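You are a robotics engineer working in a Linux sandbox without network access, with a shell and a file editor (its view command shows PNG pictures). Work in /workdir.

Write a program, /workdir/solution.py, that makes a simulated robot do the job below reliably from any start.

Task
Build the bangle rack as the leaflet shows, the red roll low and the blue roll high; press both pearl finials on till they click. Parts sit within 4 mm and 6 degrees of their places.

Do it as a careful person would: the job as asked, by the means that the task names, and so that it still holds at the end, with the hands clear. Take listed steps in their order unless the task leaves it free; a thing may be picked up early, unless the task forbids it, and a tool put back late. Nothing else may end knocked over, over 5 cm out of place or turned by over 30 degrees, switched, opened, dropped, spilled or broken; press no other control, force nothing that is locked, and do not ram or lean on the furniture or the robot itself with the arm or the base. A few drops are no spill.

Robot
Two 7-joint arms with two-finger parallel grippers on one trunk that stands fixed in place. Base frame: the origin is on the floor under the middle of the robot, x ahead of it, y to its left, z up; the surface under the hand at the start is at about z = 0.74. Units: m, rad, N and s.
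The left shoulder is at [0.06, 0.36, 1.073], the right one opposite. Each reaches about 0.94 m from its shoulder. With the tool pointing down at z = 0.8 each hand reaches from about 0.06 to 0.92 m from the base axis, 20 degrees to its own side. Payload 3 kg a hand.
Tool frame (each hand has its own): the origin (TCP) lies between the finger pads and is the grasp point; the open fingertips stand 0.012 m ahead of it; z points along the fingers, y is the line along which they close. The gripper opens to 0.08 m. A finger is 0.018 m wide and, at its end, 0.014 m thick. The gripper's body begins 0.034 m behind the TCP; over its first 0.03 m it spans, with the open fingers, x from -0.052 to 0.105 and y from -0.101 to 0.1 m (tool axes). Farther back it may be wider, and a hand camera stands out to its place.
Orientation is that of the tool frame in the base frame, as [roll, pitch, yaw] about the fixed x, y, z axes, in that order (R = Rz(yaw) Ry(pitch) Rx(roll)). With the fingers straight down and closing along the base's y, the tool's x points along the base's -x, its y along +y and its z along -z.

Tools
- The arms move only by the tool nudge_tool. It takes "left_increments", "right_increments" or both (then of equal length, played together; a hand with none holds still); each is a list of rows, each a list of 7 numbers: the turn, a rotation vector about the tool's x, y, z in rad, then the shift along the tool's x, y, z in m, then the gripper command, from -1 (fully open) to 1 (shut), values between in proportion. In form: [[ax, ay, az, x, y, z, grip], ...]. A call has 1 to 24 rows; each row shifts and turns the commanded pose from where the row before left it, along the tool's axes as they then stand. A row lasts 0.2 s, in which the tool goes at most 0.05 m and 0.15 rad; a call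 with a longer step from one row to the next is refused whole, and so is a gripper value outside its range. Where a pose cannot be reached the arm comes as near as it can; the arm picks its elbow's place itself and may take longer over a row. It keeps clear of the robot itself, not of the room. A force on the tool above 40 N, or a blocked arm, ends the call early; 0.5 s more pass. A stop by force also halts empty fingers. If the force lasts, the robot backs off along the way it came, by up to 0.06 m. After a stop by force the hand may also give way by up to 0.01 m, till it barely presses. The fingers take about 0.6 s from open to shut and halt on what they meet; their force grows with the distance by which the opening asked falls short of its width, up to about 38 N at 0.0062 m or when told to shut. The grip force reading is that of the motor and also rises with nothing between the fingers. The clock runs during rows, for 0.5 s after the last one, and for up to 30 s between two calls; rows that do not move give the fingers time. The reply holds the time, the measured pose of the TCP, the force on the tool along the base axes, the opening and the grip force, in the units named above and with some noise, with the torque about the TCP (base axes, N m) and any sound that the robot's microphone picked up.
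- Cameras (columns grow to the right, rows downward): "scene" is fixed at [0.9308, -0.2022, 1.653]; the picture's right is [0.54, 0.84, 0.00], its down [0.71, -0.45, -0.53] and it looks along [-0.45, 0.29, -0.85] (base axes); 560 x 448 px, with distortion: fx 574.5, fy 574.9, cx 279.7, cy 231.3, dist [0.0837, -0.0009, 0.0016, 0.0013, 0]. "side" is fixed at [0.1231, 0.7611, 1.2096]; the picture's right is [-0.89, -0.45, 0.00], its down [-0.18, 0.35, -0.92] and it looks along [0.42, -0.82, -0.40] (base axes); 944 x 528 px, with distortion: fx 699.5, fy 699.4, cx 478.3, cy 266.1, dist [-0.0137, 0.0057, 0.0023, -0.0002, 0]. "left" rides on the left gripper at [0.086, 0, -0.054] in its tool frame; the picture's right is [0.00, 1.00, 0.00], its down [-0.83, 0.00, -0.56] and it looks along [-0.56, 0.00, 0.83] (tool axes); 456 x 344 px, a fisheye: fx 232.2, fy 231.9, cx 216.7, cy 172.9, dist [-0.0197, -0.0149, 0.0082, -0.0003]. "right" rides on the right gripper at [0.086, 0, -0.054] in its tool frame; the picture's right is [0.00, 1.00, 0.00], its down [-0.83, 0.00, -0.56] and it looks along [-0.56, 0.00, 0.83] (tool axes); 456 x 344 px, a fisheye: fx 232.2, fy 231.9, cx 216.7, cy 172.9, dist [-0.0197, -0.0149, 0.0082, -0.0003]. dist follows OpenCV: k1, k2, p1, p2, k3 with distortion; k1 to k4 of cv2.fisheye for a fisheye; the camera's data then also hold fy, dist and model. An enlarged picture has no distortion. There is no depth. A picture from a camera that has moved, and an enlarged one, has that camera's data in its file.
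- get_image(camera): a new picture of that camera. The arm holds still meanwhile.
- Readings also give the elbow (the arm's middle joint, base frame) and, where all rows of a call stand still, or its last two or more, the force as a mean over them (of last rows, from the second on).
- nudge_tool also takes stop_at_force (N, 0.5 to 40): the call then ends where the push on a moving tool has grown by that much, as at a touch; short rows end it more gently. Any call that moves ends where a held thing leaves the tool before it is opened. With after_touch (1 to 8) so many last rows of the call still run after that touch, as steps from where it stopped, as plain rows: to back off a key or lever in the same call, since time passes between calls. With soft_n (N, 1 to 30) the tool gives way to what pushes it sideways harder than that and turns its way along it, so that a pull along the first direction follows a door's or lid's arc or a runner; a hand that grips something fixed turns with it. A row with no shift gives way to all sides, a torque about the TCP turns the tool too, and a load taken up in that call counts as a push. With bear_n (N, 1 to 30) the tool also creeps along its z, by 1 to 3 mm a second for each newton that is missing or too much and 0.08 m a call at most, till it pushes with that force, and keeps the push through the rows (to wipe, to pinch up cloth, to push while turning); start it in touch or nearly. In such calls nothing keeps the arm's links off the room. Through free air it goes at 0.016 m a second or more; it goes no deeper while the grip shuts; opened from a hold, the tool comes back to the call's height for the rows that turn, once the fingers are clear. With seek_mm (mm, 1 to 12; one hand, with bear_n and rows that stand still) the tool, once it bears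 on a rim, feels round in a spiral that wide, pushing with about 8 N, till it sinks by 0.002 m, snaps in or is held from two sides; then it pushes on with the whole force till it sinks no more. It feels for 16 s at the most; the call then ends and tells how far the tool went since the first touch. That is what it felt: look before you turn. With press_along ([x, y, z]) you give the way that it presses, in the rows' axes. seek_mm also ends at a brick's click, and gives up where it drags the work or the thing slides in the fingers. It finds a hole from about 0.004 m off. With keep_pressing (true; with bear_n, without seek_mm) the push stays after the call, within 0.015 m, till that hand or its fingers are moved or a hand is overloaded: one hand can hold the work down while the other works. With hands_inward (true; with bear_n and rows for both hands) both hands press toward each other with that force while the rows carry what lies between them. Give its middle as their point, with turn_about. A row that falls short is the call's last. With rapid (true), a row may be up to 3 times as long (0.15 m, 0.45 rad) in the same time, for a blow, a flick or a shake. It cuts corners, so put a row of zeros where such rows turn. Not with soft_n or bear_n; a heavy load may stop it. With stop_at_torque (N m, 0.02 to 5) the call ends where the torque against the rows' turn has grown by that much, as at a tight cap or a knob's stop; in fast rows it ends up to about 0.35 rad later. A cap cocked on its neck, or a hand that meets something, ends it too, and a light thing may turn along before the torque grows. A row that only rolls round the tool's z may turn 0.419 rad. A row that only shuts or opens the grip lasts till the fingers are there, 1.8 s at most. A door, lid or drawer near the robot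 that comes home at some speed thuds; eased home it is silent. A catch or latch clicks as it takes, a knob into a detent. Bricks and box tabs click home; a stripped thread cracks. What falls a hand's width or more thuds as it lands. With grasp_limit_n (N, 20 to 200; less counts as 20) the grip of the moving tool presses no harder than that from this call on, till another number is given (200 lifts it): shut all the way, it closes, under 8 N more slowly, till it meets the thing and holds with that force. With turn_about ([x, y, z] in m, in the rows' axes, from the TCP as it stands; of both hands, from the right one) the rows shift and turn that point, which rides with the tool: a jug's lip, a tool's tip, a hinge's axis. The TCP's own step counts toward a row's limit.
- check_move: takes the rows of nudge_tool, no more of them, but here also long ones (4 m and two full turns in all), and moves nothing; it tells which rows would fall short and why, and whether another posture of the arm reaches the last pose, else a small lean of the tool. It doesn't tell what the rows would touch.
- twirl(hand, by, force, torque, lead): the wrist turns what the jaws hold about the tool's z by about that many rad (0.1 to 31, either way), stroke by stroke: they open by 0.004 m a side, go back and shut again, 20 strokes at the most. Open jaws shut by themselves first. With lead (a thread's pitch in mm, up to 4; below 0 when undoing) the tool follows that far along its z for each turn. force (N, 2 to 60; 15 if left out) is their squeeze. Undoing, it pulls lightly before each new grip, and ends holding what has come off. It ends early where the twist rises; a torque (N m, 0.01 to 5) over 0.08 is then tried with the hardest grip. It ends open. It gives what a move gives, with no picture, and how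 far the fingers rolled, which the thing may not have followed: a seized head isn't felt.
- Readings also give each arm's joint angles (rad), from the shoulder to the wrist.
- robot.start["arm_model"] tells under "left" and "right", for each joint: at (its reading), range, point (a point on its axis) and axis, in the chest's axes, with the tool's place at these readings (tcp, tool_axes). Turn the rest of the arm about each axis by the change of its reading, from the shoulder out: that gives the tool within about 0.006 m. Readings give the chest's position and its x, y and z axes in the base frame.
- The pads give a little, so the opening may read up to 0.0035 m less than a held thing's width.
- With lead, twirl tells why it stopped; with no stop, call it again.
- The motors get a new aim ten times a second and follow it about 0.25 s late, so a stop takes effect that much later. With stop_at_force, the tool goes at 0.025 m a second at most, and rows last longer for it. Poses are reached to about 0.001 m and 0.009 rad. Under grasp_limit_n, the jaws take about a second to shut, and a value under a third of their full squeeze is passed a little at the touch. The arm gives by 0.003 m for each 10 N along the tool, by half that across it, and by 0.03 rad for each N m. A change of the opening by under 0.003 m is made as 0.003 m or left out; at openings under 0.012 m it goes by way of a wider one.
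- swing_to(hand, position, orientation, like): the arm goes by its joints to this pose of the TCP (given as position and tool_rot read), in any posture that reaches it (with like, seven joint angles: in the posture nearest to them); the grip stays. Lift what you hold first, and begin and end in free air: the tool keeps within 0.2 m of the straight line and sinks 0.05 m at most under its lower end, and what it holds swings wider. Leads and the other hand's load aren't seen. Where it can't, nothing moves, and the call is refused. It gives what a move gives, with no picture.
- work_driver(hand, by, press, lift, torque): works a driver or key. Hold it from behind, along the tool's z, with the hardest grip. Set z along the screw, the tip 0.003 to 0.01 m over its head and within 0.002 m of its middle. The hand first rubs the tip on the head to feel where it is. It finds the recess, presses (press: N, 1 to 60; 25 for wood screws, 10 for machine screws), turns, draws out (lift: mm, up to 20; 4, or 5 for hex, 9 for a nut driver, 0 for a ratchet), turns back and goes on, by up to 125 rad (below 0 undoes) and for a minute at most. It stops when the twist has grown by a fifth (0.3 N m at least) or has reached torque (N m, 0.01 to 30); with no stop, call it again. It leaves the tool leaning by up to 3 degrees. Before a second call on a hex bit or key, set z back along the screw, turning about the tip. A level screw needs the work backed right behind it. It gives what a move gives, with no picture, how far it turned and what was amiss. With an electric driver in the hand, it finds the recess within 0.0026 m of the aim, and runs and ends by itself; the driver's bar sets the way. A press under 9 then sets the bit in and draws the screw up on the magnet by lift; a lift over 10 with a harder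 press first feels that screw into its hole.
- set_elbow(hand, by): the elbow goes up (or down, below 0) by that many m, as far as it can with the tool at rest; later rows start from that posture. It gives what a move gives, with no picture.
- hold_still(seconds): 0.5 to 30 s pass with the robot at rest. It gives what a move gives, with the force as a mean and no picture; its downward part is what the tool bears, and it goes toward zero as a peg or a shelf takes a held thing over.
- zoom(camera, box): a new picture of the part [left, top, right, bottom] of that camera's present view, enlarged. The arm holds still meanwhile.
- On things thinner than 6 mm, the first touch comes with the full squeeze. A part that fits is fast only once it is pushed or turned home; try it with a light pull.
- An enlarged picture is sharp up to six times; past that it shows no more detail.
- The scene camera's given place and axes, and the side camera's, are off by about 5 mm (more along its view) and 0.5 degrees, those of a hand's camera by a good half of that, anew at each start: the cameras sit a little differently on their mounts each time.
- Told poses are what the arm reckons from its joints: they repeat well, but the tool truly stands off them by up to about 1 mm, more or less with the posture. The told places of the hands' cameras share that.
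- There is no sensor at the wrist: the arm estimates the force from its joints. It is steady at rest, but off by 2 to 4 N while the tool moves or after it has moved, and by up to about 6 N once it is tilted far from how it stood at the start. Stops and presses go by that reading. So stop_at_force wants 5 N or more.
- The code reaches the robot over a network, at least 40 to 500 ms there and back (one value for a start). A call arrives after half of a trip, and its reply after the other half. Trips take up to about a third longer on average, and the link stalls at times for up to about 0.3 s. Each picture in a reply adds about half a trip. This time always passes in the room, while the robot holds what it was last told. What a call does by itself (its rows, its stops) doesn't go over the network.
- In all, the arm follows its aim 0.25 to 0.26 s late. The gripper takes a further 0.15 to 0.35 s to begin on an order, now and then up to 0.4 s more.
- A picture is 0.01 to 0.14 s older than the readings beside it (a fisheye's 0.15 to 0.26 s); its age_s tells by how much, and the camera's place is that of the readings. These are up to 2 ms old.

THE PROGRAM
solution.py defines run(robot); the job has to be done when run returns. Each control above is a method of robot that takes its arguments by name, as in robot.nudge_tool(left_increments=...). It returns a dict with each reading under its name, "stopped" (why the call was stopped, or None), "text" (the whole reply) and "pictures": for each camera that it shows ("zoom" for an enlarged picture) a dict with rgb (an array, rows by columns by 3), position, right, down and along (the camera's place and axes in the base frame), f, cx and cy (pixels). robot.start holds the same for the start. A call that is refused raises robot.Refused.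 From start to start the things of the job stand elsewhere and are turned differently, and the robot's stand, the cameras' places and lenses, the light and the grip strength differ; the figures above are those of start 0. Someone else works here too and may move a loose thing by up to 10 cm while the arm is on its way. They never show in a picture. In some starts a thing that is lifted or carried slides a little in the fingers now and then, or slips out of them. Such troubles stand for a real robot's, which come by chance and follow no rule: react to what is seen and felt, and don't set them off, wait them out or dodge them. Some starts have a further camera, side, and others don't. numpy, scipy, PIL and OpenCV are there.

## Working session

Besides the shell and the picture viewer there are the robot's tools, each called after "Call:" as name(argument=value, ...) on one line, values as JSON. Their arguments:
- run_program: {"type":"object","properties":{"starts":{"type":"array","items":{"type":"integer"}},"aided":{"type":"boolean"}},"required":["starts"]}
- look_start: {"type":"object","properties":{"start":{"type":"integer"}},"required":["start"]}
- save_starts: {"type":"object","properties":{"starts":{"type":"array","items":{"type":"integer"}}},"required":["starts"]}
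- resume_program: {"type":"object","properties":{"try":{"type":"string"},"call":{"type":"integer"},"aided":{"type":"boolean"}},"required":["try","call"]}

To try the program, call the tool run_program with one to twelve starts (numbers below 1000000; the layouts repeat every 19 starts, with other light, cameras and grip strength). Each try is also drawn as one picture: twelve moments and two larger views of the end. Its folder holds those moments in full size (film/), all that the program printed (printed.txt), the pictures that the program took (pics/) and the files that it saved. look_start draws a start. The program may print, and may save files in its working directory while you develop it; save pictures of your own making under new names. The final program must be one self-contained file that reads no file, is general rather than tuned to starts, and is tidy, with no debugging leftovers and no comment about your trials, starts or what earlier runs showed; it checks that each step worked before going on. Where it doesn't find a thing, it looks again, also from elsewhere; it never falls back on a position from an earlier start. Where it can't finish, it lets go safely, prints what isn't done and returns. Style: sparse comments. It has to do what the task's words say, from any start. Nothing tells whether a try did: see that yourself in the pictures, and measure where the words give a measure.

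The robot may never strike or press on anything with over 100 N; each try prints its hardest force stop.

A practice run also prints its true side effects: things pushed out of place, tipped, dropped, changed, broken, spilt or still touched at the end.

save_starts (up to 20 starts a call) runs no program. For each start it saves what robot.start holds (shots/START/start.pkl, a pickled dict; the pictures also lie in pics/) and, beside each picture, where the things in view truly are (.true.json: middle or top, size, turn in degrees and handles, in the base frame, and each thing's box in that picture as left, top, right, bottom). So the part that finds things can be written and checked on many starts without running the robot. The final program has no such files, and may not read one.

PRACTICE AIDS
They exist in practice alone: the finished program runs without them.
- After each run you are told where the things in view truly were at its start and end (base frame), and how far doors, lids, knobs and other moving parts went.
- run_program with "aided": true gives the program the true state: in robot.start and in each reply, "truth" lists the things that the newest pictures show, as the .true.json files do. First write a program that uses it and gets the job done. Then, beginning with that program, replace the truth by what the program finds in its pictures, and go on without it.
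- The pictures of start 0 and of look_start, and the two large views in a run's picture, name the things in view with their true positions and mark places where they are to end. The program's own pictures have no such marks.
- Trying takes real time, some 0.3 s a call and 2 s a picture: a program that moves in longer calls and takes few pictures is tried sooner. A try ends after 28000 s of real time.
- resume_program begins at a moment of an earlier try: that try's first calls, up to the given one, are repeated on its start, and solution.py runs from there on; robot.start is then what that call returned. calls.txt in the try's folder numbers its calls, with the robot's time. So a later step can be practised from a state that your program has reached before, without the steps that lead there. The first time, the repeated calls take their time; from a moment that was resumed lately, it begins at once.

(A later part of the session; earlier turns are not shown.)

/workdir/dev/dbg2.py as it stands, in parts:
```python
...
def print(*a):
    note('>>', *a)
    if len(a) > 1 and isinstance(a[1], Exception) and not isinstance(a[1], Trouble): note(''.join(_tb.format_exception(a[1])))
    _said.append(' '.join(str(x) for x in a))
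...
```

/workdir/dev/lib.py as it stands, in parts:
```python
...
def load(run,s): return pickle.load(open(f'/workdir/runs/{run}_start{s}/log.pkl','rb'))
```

```bash
cd /workdir/dev; sed -n 1,520p final.py
```

```text
"""Builds the bangle rack: ends into the plinth, tie rail, red roll, blue roll, two finials.

Places are kept in the board's frame: origin on the work board under the plinth's middle,
x away from the robot, y to its left, z up. Poses are 4 x 4 matrices.
"""
import copy
from itertools import islice, product

import cv2
import numpy as np
from scipy.ndimage import uniform_filter1d
from scipy.signal import fftconvolve
from scipy.spatial.transform import Rotation

MM = 1e-3
PI = np.pi
inv = np.linalg.inv
norm = np.linalg.norm

BOARD_HEIGHT = 0.752
TABLE = -12 * MM
PLINTH_TOP = 22 * MM
HOLDER_TOP = 17 * MM
WALL_Y = -0.65
SLOT_Y = 75 * MM
TAB = 18 * MM
SEAT = PLINTH_TOP - TAB
PEG = np.array([60, 0, 141]) * MM
END_TOP = 133 * MM
RAIL_FLOOR = 99 * MM
RAIL_NOTCH = 14 * MM
ROLL_NOTCH = {'red': (-42 * MM, 78 * MM), 'blue': (42 * MM, 118 * MM)}
ROLL_R, ROLL_HALF, AXLE_R, AXLE_HALF = 15 * MM, 68 * MM, 5 * MM, 91 * MM
RIBS_R = 14.6 * MM
PEARL_R, PEARL_FLAT = 9 * MM, 7 * MM
TIP = 12 * MM
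HIGH = 0.25
APPROACH, SLANT = 0.03, 0.06
SAG = 0.02


class Trouble(Exception):
    pass


class OutOfReach(Trouble):
    pass


MISHAPS = Trouble, ArithmeticError, ValueError, cv2.error


# ---------------------------------------------------------------- geometry

def pose(p=(0, 0, 0), r=(0, 0, 0)):
    T = np.eye(4)
    T[:3, :3] = Rotation.from_rotvec(np.array(r, float)).as_matrix()
    T[:3, 3] = p
    return T


def pose6(x):
    return pose(x[:3], x[3:6])


def frame(axes, p):
    u, _, v = np.linalg.svd(np.array(axes, float).T)
    T = np.eye(4)
    T[:3, :3], T[:3, 3] = u @ v, p
    return T


def placed(x, y, z=0.0, yaw=0.0):
    return pose((x, y, z), (0, 0, yaw))


def raised(T, dz):
    return pose((0, 0, dz)) @ T


def turn_of(T):
    return Rotation.from_matrix(T[:3, :3]).as_rotvec()


def apply(T, X):
    return np.asarray(X) @ T[:3, :3].T + T[:3, 3]


def unit(v):
    return v / np.maximum(norm(v, axis=-1, keepdims=True), 1e-12)


def wrap(a):
    return (a + PI) % (2 * PI) - PI


def columns(rows):
    return [np.array(column) for column in zip(*rows)]


DOWN = pose(r=(0, PI, 0))


def hand_pose(p, yaw=0.0, lean=(0.0, 0.0)):
    """Fingers down, the camera looking along yaw; lean[1] < 0 points the fingers that way too."""
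    return pose(p, (0, 0, yaw)) @ pose(r=(lean[0], lean[1], 0)) @ DOWN


def tilt_of(hand):
    return np.arccos(np.clip(-np.asarray(hand)[..., 2, 2], -1, 1))


class Boxes:
    """A set of oriented boxes."""

    def __init__(self, frames=(), halves=()):
        self.frames = np.array(frames, float).reshape(-1, 4, 4)
        self.halves = np.array(halves, float).reshape(-1, 3)

    @staticmethod
    def of(*spans):
        """From (x0, x1, y0, y1, z0, z1) in mm."""
        s = np.array(spans, float).reshape(-1, 3, 2) * MM
        return Boxes([pose(c) for c in s.mean(2)], np.abs(s[..., 1] - s[..., 0]) / 2)

    def __add__(self, other):
        return Boxes(np.concatenate([self.frames, other.frames]), np.concatenate([self.halves, other.halves]))

    def at(self, T):
        return Boxes(T @ self.frames, self.halves)

    def local(self, X):
        return (X[None] - self.frames[:, None, :3, 3]) @ self.frames[:, :3, :3]

    def distance(self, X):
        if not len(self.halves):
            return np.full(len(X), 1.0)
        d = np.abs(self.local(X)) - self.halves[:, None]
        return (norm(np.maximum(d, 0), axis=2) + np.minimum(d.max(2), 0)).min(0)

    def hide(self, X, eye, shrink=0.6 * MM):
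        if not len(self.halves):
            return np.zeros(len(X), bool)
        a = self.local(X)
        d = self.local(eye[None]) - a
        d[np.abs(d) < 1e-9] = 1e-9
        h = self.halves[:, None] - shrink
        t0, t1 = (-h - a) / d, (h - a) / d
        enter, leave = np.minimum(t0, t1).max(2), np.maximum(t0, t1).min(2)
        return ((enter < leave) & (leave > 0) & (enter < 1)).any(0)

    def gaps(self, other, most):
        """For each of these boxes, how far it is at least from the other set (by separating axes)."""
        gaps = np.full(len(self.halves), most)
        t = other.local(self.frames[:, :3, 3])
        to_middles = norm(np.maximum(np.abs(t) - other.halves[:, None], 0), axis=2)
        m, n = np.nonzero(to_middles < norm(self.halves, axis=1) + most)
        t, a, b = t[m, n], other.halves[m], self.halves[n]
        R = other.frames[m, :3, :3].transpose(0, 2, 1) @ self.frames[n, :3, :3]
        A = np.abs(R)
        gap = np.maximum((np.abs(t) - a - (A * b[:, None]).sum(2)).max(1),
                         (np.abs((R * t[..., None]).sum(1)) - b - (A * a[..., None]).sum(1)).max(1))
        for i, i1, i2 in ((0, 1, 2), (1, 2, 0), (2, 0, 1)):
            for j, j1, j2 in ((0, 1, 2), (1, 2, 0), (2, 0, 1)):
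                apart = (np.abs(t[:, i2] * R[:, i1, j] - t[:, i1] * R[:, i2, j]) - a[:, i1] * A[:, i2, j]
                         - a[:, i2] * A[:, i1, j] - b[:, j1] * A[:, i, j2] - b[:, j2] * A[:, i, j1])
                length = np.sqrt(np.maximum(1 - R[:, i, j] ** 2, 1e-9))
                gap = np.where(length > 0.05, np.maximum(gap, apart / length), gap)
        np.minimum.at(gaps, n, gap)
        return gaps

    def corners(self):
        signs = np.array(list(product((-1, 1), repeat=3)))
        return (signs * self.halves[:, None]) @ self.frames[:, :3, :3].transpose(0, 2, 1) + self.frames[:, None, :3, 3]

    def skin(self, count=300):
        """Points spread evenly over the surface, and their normals."""
        random = np.random.default_rng(0)
        areas = (self.halves.prod(1, keepdims=True) / self.halves).ravel()
        box, axis = np.divmod(random.choice(len(areas), 12 * count, p=areas / areas.sum()), 3)
        out = np.eye(3)[axis] * random.choice([-1, 1], (len(box), 1))
        local = np.where(out == 0, random.uniform(-1, 1, out.shape), out) * self.halves[box]
        points, normals = [np.einsum('nij,nj->ni', self.frames[box, :3, :3], v) for v in (local, out)]
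        points += self.frames[box, :3, 3]
        keep = np.flatnonzero(self.distance(points + 0.2 * MM * normals) > 0.1 * MM)[:count]
        return points[keep], normals[keep]

    def lowest(self, poses):
        up = np.einsum('...i,bij->...bj', poses[..., 2, :], self.frames)
        return (up[..., 3] - (np.abs(up[..., :3]) * self.halves).sum(-1)).min(-1)

    def clearance(self, poses, other, most=0.02):
        """The gap to the other set with these boxes at each of the poses."""
        flat = np.reshape(poses, (-1, 1, 4, 4))
        out = [np.zeros(0)]
        for i in range(0, len(flat), 200):
            part = flat[i:i + 200]
            moved = Boxes(part @ self.frames, np.tile(self.halves, (len(part), 1)))
            out.append(moved.gaps(other, most).reshape(len(part), -1).min(1))
        return np.concatenate(out).reshape(np.shape(poses)[:-2])


class Shape:
    """A solid with points along its edges, for fitting to pictures."""
    roughness = 0.4 * MM

    def __init__(self, edges, boxes, step=3.0):
        self.boxes = boxes
        self.skin = boxes.skin()
        rows = []
        for a, b, n1, n2 in edges:
            a, b = np.array(a, float), np.array(b, float)
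            length = norm(b - a)
            if length < 4:
                continue
            spare = min(0.35, 2.0 / length)
            for t in np.linspace(spare, 1 - spare, max(2, int(length / step))):
                rows.append([(a + t * (b - a)) * MM, (b - a) / length, n1, n2])
        self.points, self.tangents, self.n1, self.n2 = np.array(rows, float).transpose(1, 0, 2)

    def outline(self, eye):
        return self.points, self.tangents

    def rim(self, count):
        """Points on the edges, their tangents and the sides that they show to."""
        i = np.linspace(0, len(self.points) - 1, count).astype(int)
        return self.points[i], self.tangents[i], unit(self.n1 + self.n2)[i]

    def visible(self, eye):
        v = unit(eye - self.points)
        f1, f2 = np.sum(v * self.n1, 1), np.sum(v * self.n2, 1)
        return (np.maximum(f1, f2) > 0.05) & ~self.boxes.hide(self.points, eye)


class Roll:
    """A thick cylinder on a thin axle, along x."""
    roughness = 0.9 * MM

    def __init__(self):
        half = ROLL_HALF / MM
        body = Boxes.of((-half, half, -15, 15, -6.2, 6.2))
        body = sum((body.at(pose(r=(k * PI / 4, 0, 0))) for k in range(4)), Boxes())
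        self.boxes, self.skin = body + Boxes.of((-91, 91, -5, 5, -5, 5)), body.skin()
        stub = np.linspace(ROLL_HALF + 3 * MM, AXLE_HALF - 2 * MM, 8)
        lines = [(x, RIBS_R) for x in np.linspace(-1, 1, 26) * (ROLL_HALF - 3 * MM)]
        lines += [(x, AXLE_R) for x in np.concatenate([stub, -stub])]
        self.lines = np.array([(x, r, s) for x, r in lines for s in (1, -1)])
        rims = (ROLL_HALF, RIBS_R, 32), (ROLL_HALF, AXLE_R, 20), (AXLE_HALF, AXLE_R, 20)
        self.rims = np.array([(s * x, r, a) for s in (1, -1) for x, r, n in rims for a in np.arange(n) * 2 * PI / n])
        self.points = self.outline(np.array([0, 0, 1.0]))[0][::3]

    def outline(self, eye):
        x, r, s = self.lines.T
        grazing = s * np.arccos(np.minimum(r / np.hypot(eye[1], eye[2]), 1))
        x, r, a = np.concatenate([np.stack([x, r, grazing], 1), self.rims]).T
        a = a + np.arctan2(eye[2], eye[1])
        tangents = np.stack([0 * a, -np.sin(a), np.cos(a)], 1)
        tangents[:len(s)] = 1, 0, 0
        return np.stack([x, r * np.cos(a), r * np.sin(a)], 1), tangents

    def rim(self, count):
        return np.zeros((3, 1, 3))

    def visible(self, eye):
        P = self.outline(eye)[0]
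        v = eye - P
        side, cap = np.sum(v[:, 1:] * P[:, 1:], 1) > -1e-9, v[:, 0] * P[:, 0] > 0
        thick, root = norm(P[:, 1:], axis=1) > 2 * AXLE_R, np.isclose(np.abs(P[:, 0]), ROLL_HALF)
        seen = np.where(root, np.where(thick, side != cap, side & cap), side | cap)
        t = (np.sign(P[:, 0]) * ROLL_HALF - P[:, 0]) / (v[:, 0] + 1e-12)
        behind = ~thick & (t > 1e-6) & (norm((P + t[:, None] * v)[:, 1:], axis=1) < ROLL_R + MM)
        return seen & ~behind & ~(thick & root & cap & (np.abs(np.cross(P, eye)[:, 0]) < 7 * MM * norm(eye[1:])))


class Pearl:
    """A ball; its flat and its hole face along -z."""
    roughness = 0.4 * MM

    def __init__(self):
        cube = Boxes.of((-9, 9, -3.8, 3.8, -7, 9))
        self.boxes = sum((cube.at(placed(0, 0, 0, k * PI / 4)) for k in range(4)), Boxes())
        self.points = np.concatenate([np.eye(3), -np.eye(3)]) * PEARL_R

    def outline(self, eye):
        d = norm(eye)
        u = unit(np.cross(eye, [0.61, 0.79, 0.03]))
        v = np.cross(eye / d, u)
        a = (np.arange(48) * PI / 24)[:, None]
        ring = np.cos(a) * u + np.sin(a) * v
        return eye * (PEARL_R / d) ** 2 + ring * PEARL_R * np.sqrt(1 - (PEARL_R / d) ** 2), np.cross(eye / d, ring)

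    def visible(self, eye):
        return self.outline(eye)[0][:, 2] > -PEARL_FLAT


def plate_edges(corners, half):
    """Edges of a plate in the x-z plane; corners run anticlockwise."""
    c = np.array(corners, float)
    d = unit(np.roll(c, -1, 0) - c)
    out = np.stack([d[:, 1], 0 * d[:, 0], -d[:, 0]], 1)
    edges = []
    for i, (a, b) in enumerate(zip(c, np.roll(c, -1, 0))):
        edges += [((a[0], s * half, a[1]), (b[0], s * half, b[1]), out[i], (0, s, 0)) for s in (1, -1)]
        if d[i - 1, 0] * d[i, 1] - d[i - 1, 1] * d[i, 0] > 0.9:
            edges.append(((a[0], -half, a[1]), (a[0], half, a[1]), out[i - 1], out[i]))
    return edges


def rim_edges(cx, cy, hx, hy, z):
    c = [(cx - hx, cy - hy, z), (cx + hx, cy - hy, z), (cx + hx, cy + hy, z), (cx - hx, cy + hy, z)]
    return [(c[i - 1], c[i], (0, 0, 1), (0, 0, 1)) for i in range(4)]


def notch(x, half, top, floor, bevel=2):
    return [(x + half + bevel, top), (x + half, top - np.sign(top - floor) * bevel), (x + half, floor),
            (x - half, floor), (x - half, top - np.sign(top - floor) * bevel), (x - half - bevel, top)]


PLINTH = Shape(rim_edges(0, 0, 70, 100, 22) + rim_edges(0, 75, 25.5, 4.5, 22) + rim_edges(0, -75, 25.5, 4.5, 22),
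               Boxes.of((-70, 70, -100, 100, 0, 22)))
BOARD = Shape(rim_edges(0, 0, 140, 280, 0), Boxes.of((-140, 140, -280, 280, -12, 0)), step=8)
END = Shape(plate_edges([(-23, 0), (23, 0), (25, 2), (25, 18), (70, 18), (70, 133)]
                        + notch(42, 5.6, 133, 118) + [(20, 133), (20, 113)]
                        + notch(0, 2.5, 113, 99) + [(-20, 113), (-20, 93)]
                        + notch(-42, 5.6, 93, 78) + [(-56, 93), (-60, 89), (-60, 18), (-25, 18), (-25, 2)], 4),
            Boxes.of((-25, 25, -4, 4, 0, 20), (-60, 70, -4, 4, 18, 78), (-60, -47.6, -4, 4, 76, 93),
                     (-36.4, 70, -4, 4, 76, 93), (-20, 70, -4, 4, 91, 99), (-20, -2.5, -4, 4, 97, 113),
                     (2.5, 70, -4, 4, 97, 113), (20, 70, -4, 4, 111, 118), (20, 36.4, -4, 4, 116, 133),
                     (47.6, 70, -4, 4, 116, 133), (57.5, 62.5, -2.5, 2.5, 131, 141)))
RAIL = Shape(plate_edges([(-95, 0)] + notch(-75, 4.5, 0, 14)[::-1] + notch(75, 4.5, 0, 14)[::-1]
                         + [(95, 0), (95, 28), (-95, 28)], 2),
             Boxes.of((-95, 95, -2, 2, 14, 28), (-70.5, 70.5, -2, 2, 0, 16), (-95, -79.5, -2, 2, 0, 16),
                      (79.5, 95, -2, 2, 0, 16)))
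ROLL, PEARL = Roll(), Pearl()
FIXTURES = Boxes.of(*[span for s in (1, -1) for span in (
    (10, 70, s * 154.5, s * 166.5, 0, 18), (10, 70, s * 133.5, s * 145.5, 0, 18),
    (-120.5, -112.5, s * 28, s * 52, 0, 12), (-107.5, -99.5, s * 28, s * 52, 0, 12),
    *[(x - 5, x + 5, s * (y - 3), s * (y + 3), 0, 7) for x in (-30, 70) for y in (222, 248)],
    *[(x - 3.5, x + 3.5, s * (y - 3.5), s * (y + 3.5), 0, 13) for x, y in ((-74, 85), (74, 85), (-55, 104), (55, 104))],
    (-97, -93, s * 148, s * 152, 0, 5))])
LEAFLET = Boxes.of((-4, 30, -220, 220, -5, 335)).at(pose(r=(0, 0.62, 0))) + Boxes.of((0, 200, -215, 215, 0, 4))
ROOM = Boxes.of((-600, 600, -900, 900, -60, TABLE / MM), (-600, 600, -900, WALL_Y / MM, -60, 900))


def gripper(width, camera=True):
    """The hand as boxes in the tool frame."""
    w = width / MM / 2
    fingers = [span for s in (1, -1) for span in
               ((-9, 9, s * w, s * (w + 14), -8, 12), (-10, 10, s * (w + 3), s * (w + 20), -16, -7),
                (-10.5, 10.5, s * (w + 6), s * (w + 27), -36, -15))]
    mount = [(66, 106, -20, 20, -85, -34), (20, 80, -10, 10, -112, -62)] if camera else []
    return Boxes.of(*fingers, (-32, 32, -101, 101, -105, -34), (-53, -20, -24, 24, -90, -34),
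                    (-55, 55, -55, 55, -290, -105), *mount)


# ---------------------------------------------------------------- pictures

class Eye:
    """A camera: the error of its mount, and the board's pose in the base frame as it reckons it."""

    def __init__(self, name, picture):
        self.name = name
        self.first = picture
        self.mount = np.eye(4)
        self.board = np.eye(4)


def told_pose(picture):
    return frame([picture[k] for k in ('right', 'down', 'along')], picture['position'])


def lens(picture, c):
    """Pixels of points given in the camera's axes."""
    k = picture.get('dist')
    if k is not None and picture.get('model') == 'fisheye':
        r = np.hypot(c[..., 0], c[..., 1]) + 1e-12
        t = np.minimum(np.arctan2(r, c[..., 2]), 1.5)
        g = t * (1 + t ** 2 * (k[0] + t ** 2 * (k[1] + t ** 2 * (k[2] + t ** 2 * k[3])))) / r
        x, y = c[..., 0] * g, c[..., 1] * g
    else:
        z = np.maximum(c[..., 2], 1e-4)
        x, y = c[..., 0] / z, c[..., 1] / z
        if k is not None:
            r2 = np.minimum(x * x + y * y, 2.0)
            g = 1 + r2 * (k[0] + r2 * (k[1] + r2 * k[4]))
            x, y = (x * g + 2 * k[2] * x * y + k[3] * (r2 + 2 * x * x),
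                    y * g + k[2] * (r2 + 2 * y * y) + 2 * k[3] * x * y)
    return np.stack([picture['f'] * x + picture['cx'], picture.get('fy', picture['f']) * y + picture['cy']], -1)


class View:
    def __init__(self, eye, picture, hands=None, told=None):
        self.eye, self.picture = eye, picture
        self.hands = hands or Boxes()
        self.told = told_pose(picture) if told is None else told
        self.rgb = np.asarray(picture['rgb'])[..., :3].astype(np.float32)
        self.soft = cv2.GaussianBlur(self.rgb, (0, 0), 0.8)
        self.size = np.array(self.rgb.shape[1::-1])

    @property
    def camera(self):
        return inv(self.eye.board) @ self.told @ self.eye.mount

    @property
    def place(self):
        return self.camera[:3, 3]

    def project(self, X):
        return lens(self.picture, apply(inv(self.camera), X))

    def inside(self, q, margin=3):
        return (q >= margin).all(-1) & (q <= self.size - 1 - margin).all(-1)

    def clear(self, X, blockers):
        return self.inside(self.project(X)) & ~blockers.hide(X, self.place) & ~self.hands.hide(X, self.place, -2 * MM)

    def scale(self, X):
        """Pixels per metre at X."""
        c = apply(inv(self.camera), X)
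        return self.picture['f'] / (norm(c, axis=-1) if self.picture.get('model') == 'fisheye' else c[..., 2])

    def sample(self, q, image=None):
        q = q.astype(np.float32)
        return cv2.remap(self.soft if image is None else image, q[..., 0], q[..., 1], cv2.INTER_LINEAR,
                         borderMode=cv2.BORDER_REPLICATE)

    def plan(self, xs, ys, z):
        """The picture laid out on a level plane (rows along x), and where it holds something."""
        X = np.stack(np.broadcast_arrays(xs[:, None], ys[None], z), -1)
        q = self.project(X)
        return self.sample(q, self.rgb), self.inside(q, 1)


def edge_search(view, q, normal, reach):
    """Offsets from q along the normals to the strongest edge nearby, and which of them are clear."""
    s = np.arange(-np.ceil(reach) - 1, np.ceil(reach) + 1.01, 0.5)
    tangent = normal[:, ::-1] * [1, -1]
    line = q[:, None] + s[None, :, None] * normal[:, None]
    profile = sum(view.sample(line + k * tangent[:, None]) for k in (-2, -1, 0, 1, 2)) / 5
    slope = (profile[:, 2:] - profile[:, :-2]) / (profile.mean(1, keepdims=True) + 25)
    grey = slope.mean(2, keepdims=True)
    g = norm(grey + 2 * (slope - grey), axis=2)
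    s = s[1:-1]
    peak = (g[:, 1:-1] >= g[:, :-2]) & (g[:, 1:-1] >= g[:, 2:])
    worth = np.where(peak, np.sqrt(g[:, 1:-1]) * np.exp(-0.5 * (s[1:-1] / reach) ** 2), 0)
    k = worth.argmax(1) + 1
    i = np.arange(len(q))
    a, b, c = g[i, k - 1], g[i, k], g[i, k + 1]
    clear = peak[i, k - 1] & (b > 0.03)
    return s[k] + np.where(clear, 0.25 * (a - c) / np.minimum(a - 2 * b + c, -1e-6), 0), clear


class Fit:
    """Moves x till the shapes' edges lie on the pictures' edges.

    terms: (view, shape, between, blockers); between(x) is the shape's pose in the camera's axes.
    """

    def __init__(self, terms, sigma, reaches, start=None):
        sigma = np.array(sigma, float)
        x = np.zeros(len(sigma)) if start is None else np.array(start, float)
        for reach in reaches:
            found = [self.measure(term, x, reach) for term in terms]
            self.count = sum(f[0] for f in found)
            found = [f[1:] for f in found if len(f) > 1]
            if not found:
                self.x, self.share, self.spread = x, 0.0, sigma
                return
            soft = np.concatenate([np.maximum(reach * 0.3, 0.5 / f[5]) for f in found])
            for _ in range(3):
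                r = self.misses(found, x)
                J = np.stack([(self.misses(found, x + d) - r) / 1e-5 for d in np.eye(len(x)) * 1e-5], 1)
                w = 0.1 / (soft ** 2 + r ** 2)
                H = J.T @ (J * w[:, None]) + np.diag(sigma ** -2)
                x = x - np.linalg.solve(H, J.T @ (w * r) + x / sigma ** 2)
        self.x = x
        self.spread = np.sqrt(np.diag(inv(H)))
        self.rest = self.misses(found, x)
        spare = 0.4 * MM * (len({id(f[0]) for f in found}) > 1)
        near = np.concatenate([np.maximum(f[1].roughness + spare, 0.9 / f[5]) for f in found])
        self.share = np.sum(np.abs(self.rest) < near) / max(self.count, 1)

    @staticmethod
    def measure(term, x, reach):
        view, shape, between, blockers = term
        T = between(x)
        eye = inv(T)[:3, 3]
        P, tangents = shape.outline(eye)
        c = apply(T, P)
        q = lens(view.picture, c)
        along = lens(view.picture, apply(T, P + tangents * MM)) - q
        camera = view.camera
        scale = view.picture['f'] / np.maximum(c[:, 2], 0.01)
        seen = shape.visible(eye) & view.inside(q, 5) & (c[:, 2] > 0.02) & (norm(along, axis=1) > 0.15 * MM * scale)
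        i = np.flatnonzero(seen)
        world = apply(camera, c[i])
        i = i[~(blockers.hide(world, camera[:3, 3]) | view.hands.hide(world, camera[:3, 3], -1.5 * MM))]
        if len(i) < 3:
            return (len(i),)
        normal = unit(along[i])[:, ::-1] * [1, -1]
        offset, clear = edge_search(view, q[i], normal, max(1.5, reach * np.median(scale[i])))
        hit = q[i] + offset[:, None] * normal
        return len(i), view, shape, between, i[clear], (hit[clear], normal[clear]), scale[i][clear]

    @staticmethod
    def misses(found, x):
        out = []
        for view, shape, between, i, (hit, normal), scale in found:
            T = between(x)
            P = shape.outline(inv(T)[:3, 3])[0][i]
            out.append(np.sum((lens(view.picture, apply(T, P)) - hit) * normal, 1) / scale)
        return np.concatenate(out)


def reaches_from(first):
    steps = [first]
    while steps[-1] > 0.7 * MM:
        steps.append(steps[-1] * 0.65)
    return [first] + steps + steps[-1:]
```

```bash
cd /workdir; head -30 runs/027_start1019/notes.txt | cut -c1-220; sed -n 48,60p runs/027_start1019/calls.txt | cut -c1-400; grep -n "def touch" -A40 dev/final.py; grep -n "def calibrate" -A70 dev/final.py
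```

```text
#24 t34 touch True tool [ 0.2  0.1 34.3] F [-0.2  0.5  0.5]
#26 t37 calibrate left sh 0.98 board [438.   40.4 752.2] [ 0. -0.  3.]
   #54 nudge_tool ['stopped in row 14 (right hand): the force on the tool passed its limit at 40 N (the readings are from after the stop); the commanded pose is now the measured one']
#55 t77 touch True tool [ 0.2 -0.2 35.5] F [-0.4  0.7 -0.2]
#57 t80 calibrate right sh 0.98 board [437.8  40.7 752.6] [ 0. -0. -1.]
#65 t89 spot True left end L16 sh 0.41 
#65 t89 spot True right end L16 sh 0.90 
#65 t89 spot True tie rail L16 sh 0.84  cpu2.5
#65 t89 spot True red roll L16 sh 0.83  cpu3.0
#65 t89 spot True blue roll L16 sh 0.85  cpu3.1
      hole n2 tilt 117 dark 1.872 h 9.7 miss 0.7
#74 t113 study_finial True finial L18 sh 0.33  hole 120.0
#74 t113 spot True finial L18 sh 0.33 
      hole n2 tilt 68 dark 0.000 h 8.3 miss 0.0
#84 t128 study_finial True finial L20 sh 0.08  hole 0.0
#84 t128 spot True finial L20 sh 0.08 
      hole n2 tilt 68 dark 0.000 h 8.8 miss 0.5
      hole n3 tilt 68 dark 0.000 h 8.4 miss 0.8
#97 t152 study_finial True finial L23 sh 0.29  hole 0.0
#97 take finial left c1.04 hand [103.2  36.9  13.3  -0.5   0.    0. ] w0.034 to [ 50. 390.] t0
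#104 t164 confirm finial L24 sh 0.15 
#106 t169 touch False tool [103.   37.6  13.5] F [-0.1  0.3 -0.1]
#110 t172 check_hold finial L25 sh 0.42  tool [102.9  37.5  43.3] F [-0.3  0.7 -0.2] w 0.0164 grip [-1.4  0.1  4. ]
#112 t179 bring [ 50. 390.  -2.] [0. 0. 0.]
#114 t181 check_hold finial L26 sh 0.36  tool [ 48.1 389.9  11.4] F [-0.9  0.2 -0.7] w 0.0164 grip [-2.1  0.2  4.5]
#115 t182 touch False tool [ 48.4 390.9  -0. ] F [1.1 0.8 1.4]
      hole n2 tilt 68 dark 0.000 h 7.7 miss 0.4
#127 t199 study_finial True finial L28 sh 0.10  hole 0.0
#127 t199 clear_ahead  cpu6.4
#137 t213 study True left end L30 sh 0.99  off 85.2
48 65.6 s zoom
49 67.1 s nudge_tool
50 68.2 s hold_still
51 68.3 s zoom
52 70.4 s nudge_tool
53 72.8 s nudge_tool
54 76.1 s nudge_tool
55 77.1 s nudge_tool
56 78.3 s hold_still
57 80.1 s nudge_tool
58 81.0 s nudge_tool
59 82.6 s nudge_tool
60 84.9 s swing_to
1114:    def touch(self, T, force):
1115-        """As push, but since the force reading drifts, a stop counts only once a further push gains nothing."""
1116-        for _ in range(4):
1117-            before = self.told[:3, 3]
1118-            if not self.push(T, force):
1119-                return False
1120-            if norm(self.told[:3, 3] - before) < 1.5 * MM:
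1121-                break
1122-        return True
1123-
1124-    def jaws(self, width, **options):
1125-        self.squeeze = float(np.clip(1 - width / 0.04, -1, 1))
1126-        self.send([[0.0] * 6 + [self.squeeze]], **options)
1127-        return self.width
1128-
1129-    def seek(self, force, radius):
1130-        """Presses down and feels round for the hole."""
1131-        self.send([[0.0] * 6 + [self.squeeze]] * 2, bear_n=force, seek_mm=radius / MM,
1132-                  press_along=(-self.tool[2, :3]).tolist())
1133-        self.lose_aim()
1134-
1135-    def rise(self, height=HIGH):
1136-        height = max(height, HIGH + 0.06 * (tilt_of(self.goal) > 0.9))
1137-        if self.goal[2, 3] < height - 5 * MM:
1138-            self.go(raised(self.goal, height - self.goal[2, 3]))
1139-
1140-    def swing_over(self, T, height=HIGH):
1141-        self.rise(height)
1142-        above = raised(T, max(0, max(height, HIGH + 0.06 * (tilt_of(T) > 0.9)) - T[2, 3]))
1143-        self.swing(above)
1144-        if above[2, 3] > T[2, 3]:
1145-            self.go(T)
1146-
1147-    def park(self):
1148-        if not self.parked:
1149-            self.rise()
1150-            self.swing(inv(self.eye.board) @ self.rest)
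1151-            self.parked = True
1152-
1153-    def calibrate(self):
1154-        """Finds the camera's mount and the board's place from several sides of the plinth."""
1153:    def calibrate(self):
1154-        """Finds the camera's mount and the board's place from several sides of the plinth."""
1155-        views = []
1156-        for x, y, z, yaw, lean in ((0, 0.06, 0.2, 0, 0), (0, -0.06, 0.2, 0, 0), (-0.03, 0, 0.21, -3.0, 0),
1157-                                   (-0.03, 0, 0.2, -1.5, 0), (0, 0.1, 0.21, -1.5, -0.5)):
1158-            self.go(hand_pose((x, y * self.side, z), yaw * self.side, (0, lean)))
1159-            if not views:
1160-                grid = np.arange(-0.05, 0.05, 0.002)
1161-                score, shift = match_board(self.look(), grid, grid, np.radians([-3, 0, 3]))
1162-                if score < 0.5:
1163-                    raise Trouble('the plinth is not where the scene camera saw it')
1164-                self.eye.board = self.eye.board @ shift
1165-            views.append(self.look(PLINTH.points * [1.15, 1.1, 1]))
1166-        self.fit_mount(views, 0.01, 9 * MM)
1167-        self.jaws(0)
1168-        spot = hand_pose((0, 0, PLINTH_TOP + TIP), -PI / 2 * self.side)
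1169-        self.go(raised(spot, 0.19), raised(spot, 0.03))
1170-        if not self.touch(raised(spot, -0.025), 6):
1171-            raise Trouble('the %s hand does not feel the plinth' % self.name)
1172-        self.rig.settle()
1173-        rise = pose((0, 0, self.tool[2, 3] - spot[2, 3] + 0.3 * MM * max(0.0, self.force[2])))
1174-        self.go(raised(spot, 0.19))
1175-        self.eye.board = self.eye.board @ rise
1176-        self.eye.mount = inv(self.camera_in_tool) @ inv(rise) @ self.camera_in_tool @ self.eye.mount
1177-        self.fit_mount(views, 0.02 * MM, 2 * MM)
1178-
1179-    def fit_mount(self, views, height_doubt, reach):
1180-        board = self.eye.board
1181-        now = np.concatenate([np.zeros(6), self.eye.mount[:3, 3], turn_of(self.eye.mount)])
1182-        terms = [(v, PLINTH, lambda x, C=inv(v.told) @ board: inv(pose6(x[6:])) @ C @ pose6(x[:6]), Boxes())
1183-                 for v in views]
1184-        sigma = [0.01, 0.01, height_doubt, 0.0007, 0.0007, 0.03] + [0.004] * 3 + [0.007] * 3
1185-        fit = Fit(terms, sigma, reaches_from(reach), now)
1186-        if fit.share < 0.6:
1187-            raise Trouble('the %s camera does not make out the plinth' % self.name)
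1188-        self.eye.board, self.eye.mount = board @ pose6(fit.x[:6]), pose6(fit.x[6:])
1189-
1190-
1191-# ---------------------------------------------------------------- the parts
1192-
1193-YAWS = np.arange(24) * PI / 12
1194-HOLDERS = [placed(0.04, 0.15 * s, 0, yaw) for s in (1, -1) for yaw in (0, PI)]
1195-SLOTS = [placed(0, SLOT_Y * s, SEAT, yaw) for s in (1, -1) for yaw in (0, PI)]
1196-TABLE_SPOTS = [(x, s * y) for s in (1, -1) for x, y in ((-0.03, 0.38), (0.08, 0.38))]
1197-
1198-
1199-class Part:
1200-    """goals: its poses in the rack; entry: how far it sinks in there; slack: how far off it may sit;
1201-    pinch: the opening asked to hold it; play: how much wider than it the jaws open to let go."""
1202-    view_elevations, view_distance, most_tilt, pinch = [(0.9, 1.1)], 0.27, 0.8, 0.0
1203-    twins, edge_weight = [np.eye(4)], 0
1204-    loose_sigma = [0.01, 0.01, 0.01, 0.15, 0.1, 0.1]
1205-
1206-    def __init__(self, name):
1207-        self.name = name
1208-        self.pose, self.last = None, np.zeros(3)
1209-        self.done = False
1210-        self.failed_grasps, self.rests = [], []
1211-        self.missed_at = np.full(3, np.inf)
1212-
1213-    @property
1214-    def boxes(self):
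1215-        return Boxes() if self.pose is None else self.shape.boxes.at(self.pose)
1216-
1217-    @property
1218-    def points(self):
1219-        return apply(self.pose, self.shape.points)
1220-
1221-    @property
1222-    def middle(self):
1223-        return self.points.mean(0)
--
1785:    def calibrate(self, arm):
1786-        self.use(arm).calibrate()
1787-        views = [self.overview((x, y * arm.side)) for x, y in ((0.04, 0.07), (-0.03, 0.3))]
1788-        self.overviews += [view for view in views if view]
1789-
1790-    def survey(self):
1791-        views = self.overviews
1792-        for end in self.ends:
1793-            end.pose = end.homes[0]
1794-        for part in self.parts[:3]:
1795-            self.spot(part, views)
1796-        score, T = find_leaflet(views, self.others())
1797-        if score > 0.08:
1798-            self.leaflet = LEAFLET.at(T)
1799-        for part in self.parts:
1800-            if part.pose is None and not self.spot(part, views):
1801-                self.search(part)
1802-
1803-    def make_out(self, part, views, guesses, least):
1804-        clutter = self.others(part) + FIXTURES
1805-        alike = self.leaflet + clutter if isinstance(part, End) else self.leaflet
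1806-        return part.make_out(views, guesses, self.obstacles(part), clutter, alike, least)
1807-
1808-    def spot(self, part, views):
1809-        """A first pose for a part from wide pictures."""
1810-        part.pose = None
1811-        if not isinstance(part, Finial):
1812-            return self.make_out(part, views, part.goals[:1] + part.homes, 0.35 if part in self.rolls else 0.5)
1813-        pegs = [T[:3, 3] for T in self.free_pegs() if norm(T[:2, 3] - part.last[:2]) < 0.04]
1814-        for p in pegs + likely_spots(views, self.obstacles(part))[:4]:
1815-            if all(norm(p - q) > 0.008 for q in self.false_spots):
1816-                part.pose = pose(p)
1817-                if self.study(part):
1818-                    return True
1819-                self.false_spots.append(p)
1820-        part.pose = None
1821-        return False
1822-
1823-    def search(self, part):
1824-        """Looks for a part from round its last place, then from over all the table."""
1825-        part.lose()
1826-        self.false_spots, views = [], []
1827-        near = [part.last[:2] + step for step in ((0, 0), (0.05, -0.11), (0.05, 0.11))]
1828-        far = [(x, y) for x, side in ((0.1, 0.0), (-0.12, 0.12), (0.1, 0.22), (-0.05, 0.38), (0.15, 0.42))
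1829-               for y in {side, -side}]
1830-        for view in filter(None, map(self.overview, near + sorted(far, key=lambda p: norm(p - near[0])))):
1831-            views.append(view)
1832-            if isinstance(part, Finial):
1833-                found = self.spot(part, [view])
1834-            else:
1835-                found = len(views) > 1 and self.spot(part, views[-3:]) and self.study(part, [view])
1836-            if found:
1837-                return
1838-            part.pose = None
1839-        raise Trouble('the %s is not to be found' % part.name)
1840-
1841-    def viewpoints(self, part, rays):
1842-        """(arm, pose, ray) for clear looks at the part from a new side, the best first."""
1843-        obstacles, blockers, body = self.obstacles(), self.obstacles(part), gripper(0.08)
1844-        points, middle, options = part.points[::max(1, len(part.points) // 40)], part.middle, []
1845-        elevations = part.view_elevations[min(len(rays), len(part.view_elevations) - 1)]
1846-        for arm, yaw, (rank, elevation) in product(self.arms, YAWS, enumerate(elevations)):
1847-            T = arm.viewpoint(middle, yaw, elevation, part.view_distance)
1848-            eye = arm.camera_at(T)[:3, 3]
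1849-            ray = unit(middle - eye)
1850-            apart = min([norm(ray - other) for other in rays], default=2)
1851-            hidden = blockers.hide(points + (eye - points) * 0.015, eye).mean()
1852-            if apart > 0.3 and hidden < 0.4:
1853-                cost = (3 * hidden + 0.5 * rank + part.view_cost(ray) + 2 * max(0, 0.85 - apart) + 0.5 * arm.parked
1854-                        + 0.1 * arm.twist(T) + 0.5 * norm(T[:3, 3] - arm.goal[:3, 3]) + 4 * max(0, -arm.side * T[1, 3]))
1855-                options += [(cost + 0.3 * abs(aside), arm, yaw, elevation, aside, ray) for aside in (0, 0.6, -0.6)]
```

```bash
cd /workdir; sed -n 985,1122p dev/final.py; python3 - <<'E'
import pickle
L=pickle.load(open('runs/027_start1019/log.pkl','rb'))
print(type(L), len(L))
try:
    for i in range(50,58):
        e=L[i]
        if isinstance(e,dict):
            print(i,{k:(v if k not in('pictures',) else '..') for k,v in e.items() if k in('name','t','right_position','right_contact_force','stopped')})
        else:
            print(i,[ (str(x)[:700]) for x in e])
except Exception as ex: print(ex)
E
```

```text
            return
        self.in_air = False
        H = self.sight()
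        off = np.concatenate([self.told[:3, 3] - self.aim[:3, 3], turn_of(self.told @ inv(self.aim))])
        gain = self.doubt @ H.T @ inv(H @ self.doubt @ H.T + np.diag([0.5 * MM] * 3 + [0.004] * 3) ** 2)
        self.aim = pose6(gain @ off) @ self.aim
        self.doubt = self.doubt - gain @ H @ self.doubt + np.diag([0.05 * MM] * 3 + [1e-4] * 3) ** 2

    def camera_at(self, T):
        return T @ self.camera_in_tool @ self.eye.mount

    def viewpoint(self, target, yaw, elevation, distance, aside=0.0):
        """The hand's pose from which its camera looks along yaw and down at the target."""
        ray = np.array([np.cos(yaw) * np.cos(elevation), np.sin(yaw) * np.cos(elevation), -np.sin(elevation)])
        T = hand_pose((0, 0, 0), yaw + aside, (0, max(elevation - 1.05, 0) + min(elevation - 0.7, 0)))
        return pose(target - distance * ray - self.camera_at(T)[:3, 3]) @ T

    def look(self, points=None, least=60):
        if points is None:
            return self.rig.picture(self.eye)
        return self.rig.close_up(self.eye, self.camera_at(self.tool), points, least)

    def coordinates(self, T):
        """Place, yaw and lean of a pose, with the yaw counted within the wrist's range."""
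        M = T @ inv(DOWN)
        q = Rotation.from_matrix(M[:3, :3]).as_quat()
        yaw = 2 * np.arctan2(q[2], q[3])
        lean = turn_of(placed(0, 0, 0, -yaw) @ M)[:2]
        middle = self.easy_yaw(T[:3, 3])
        return np.array([*T[:3, 3], middle + wrap(yaw - middle), *lean])

    def easy_yaw(self, p):
        out = p - apply(inv(self.eye.board), self.chain.points[0])
        return np.arctan2(out[1], out[0]) - 0.8 * self.side

    def twist(self, T):
        return abs(self.coordinates(T)[3] - self.easy_yaw(T[:3, 3]))

    def path(self, start, targets, step, turn):
        poses = []
        a = self.coordinates(start)
        for target in targets:
            b = self.coordinates(target)
            n = int(max(1, np.ceil(norm(b[:3] - a[:3]) / step), np.ceil(norm(b[3:] - a[3:]) / turn)))
            poses += [hand_pose(c[:3], c[3], c[4:]) for c in np.linspace(a, b, n + 1)[1:]]
            a = b
        return poses

    def rows(self, poses):
        steps = [inv(a) @ b for a, b in zip([self.goal] + poses, poses)]
        return [[float(v) for v in (*turn_of(s), *s[:3, 3], self.squeeze)] for s in steps]

    def posture(self, T):
        return self.chain.solve(self.eye.board @ T)

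    def easy_way(self, targets):
        """Whether the wrist can follow these poses without the elbow having to swing out."""
        poses = self.path(self.goal, targets, 0.1, 0.2)
        if tilt_of(poses).max() < 0.3:
            return True
        joints = [self.posture(T) for T in poses]
        return all(q is not None and q[5] > 0.2 for q in joints) and (np.abs(np.diff(joints, axis=0)) < 0.7).all()

    def swing(self, T):
        """By the joints to a pose high over the work, which also brings the elbow back up."""
        q, aim = self.posture(T), self.eye.board @ T
        if q is None:
            return self.go(T)
        self.rig.settled = self.parked = False
        try:
            reply = self.rig.call('swing_to', hand=self.name, position=aim[:3, 3].tolist(), like=q.tolist(),
                                  orientation=Rotation.from_matrix(aim[:3, :3]).as_euler('xyz').tolist())
        except Trouble:
            return self.go(T)
        self.lose_aim()
        if reply['stopped']:
            raise Trouble('the %s arm was stopped: %s' % (self.name, reply['stopped']))

    def send(self, rows, **options):
        self.rig.settled = self.parked = False
        return self.rig.call('nudge_tool', **{self.name + '_increments': rows}, **options)

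    def move(self, *targets, step=0.035, turn=0.14, **options):
        """Through the targets; gives the reason if the move was stopped."""
        poses = self.path(self.goal, targets, step, turn)
        for i in range(0, len(poses), 24):
            part = poses[i:i + 24]
            reply = self.send(self.rows(part), **options)
            self.in_air = False
            if reply['stopped']:
                self.stopped_on([self.aim] + [self.eye.board @ T for T in part], reply['stopped'])
                return reply['stopped']
            self.aim = self.eye.board @ part[-1]
        return None

    def stopped_on(self, poses, reason):
        line = poses[-1][:3, 3] - poses[0][:3, 3]
        straight = norm(turn_of(inv(poses[0]) @ poses[-1])) < 0.02 and norm(line) > MM
        if straight and "row's line" in reason:
            line = unit(line)
            self.aim = pose(line * (line @ (self.told[:3, 3] - self.aim[:3, 3]))) @ self.aim
            self.doubt[:3, :3] += np.outer(line, line) * MM ** 2
            if not self.astray():
                return
        self.lose_aim()

    def astray(self):
        off = inv(self.aim) @ self.told
        return norm(off[:3, 3]) > 3 * MM or norm(turn_of(off)) > 0.025

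    def go(self, *targets, **options):
        """A move through free air that has to arrive."""
        for _ in range(3):
            stop = self.move(*targets, **options)
            if stop:
                raise Trouble('the %s hand was stopped: %s' % (self.name, stop))
            self.in_air = True
            if self.astray():
                self.rig.settle()
            if not self.astray():
                return
            self.lose_aim()
            targets = targets[-1:]
        raise OutOfReach('the %s hand does not reach its aim' % self.name)

    def push(self, T, force):
        """Slowly toward a pose; tells whether a force stopped the hand."""
        return self.move(T, step=2.5 * MM, stop_at_force=force) is not None

    def touch(self, T, force):
        """As push, but since the force reading drifts, a stop counts only once a further push gains nothing."""
        for _ in range(4):
            before = self.told[:3, 3]
            if not self.push(T, force):
                return False
            if norm(self.told[:3, 3] - before) < 1.5 * MM:
                break
        return True
<class 'list'> 100
50 {}
51 {}
52 {}
53 {}
54 {}
55 {}
56 {}
57 {}
```

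```bash
cd /workdir; ls runs/027_start1019; cat runs/027_start1019/printed.txt; grep -h "passed its limit" runs/02[3-7]_*/notes.txt | cut -c1-130 | sort | uniq -c; grep -l "passed its limit" runs/02[0-7]_*/notes.txt
```

```text
calls.txt
film
film.png
log.pkl
notes.txt
pics
printed.txt
solution.py
the rack is built
      1    #254 nudge_tool ['stopped in row 1 (right hand): the force on the tool passed its limit at 40 N (the readings are from after th
      1    #54 nudge_tool ['stopped in row 14 (right hand): the force on the tool passed its limit at 40 N (the readings are from after th
runs/021_start4/notes.txt
runs/023_start16/notes.txt
runs/027_start1019/notes.txt
```

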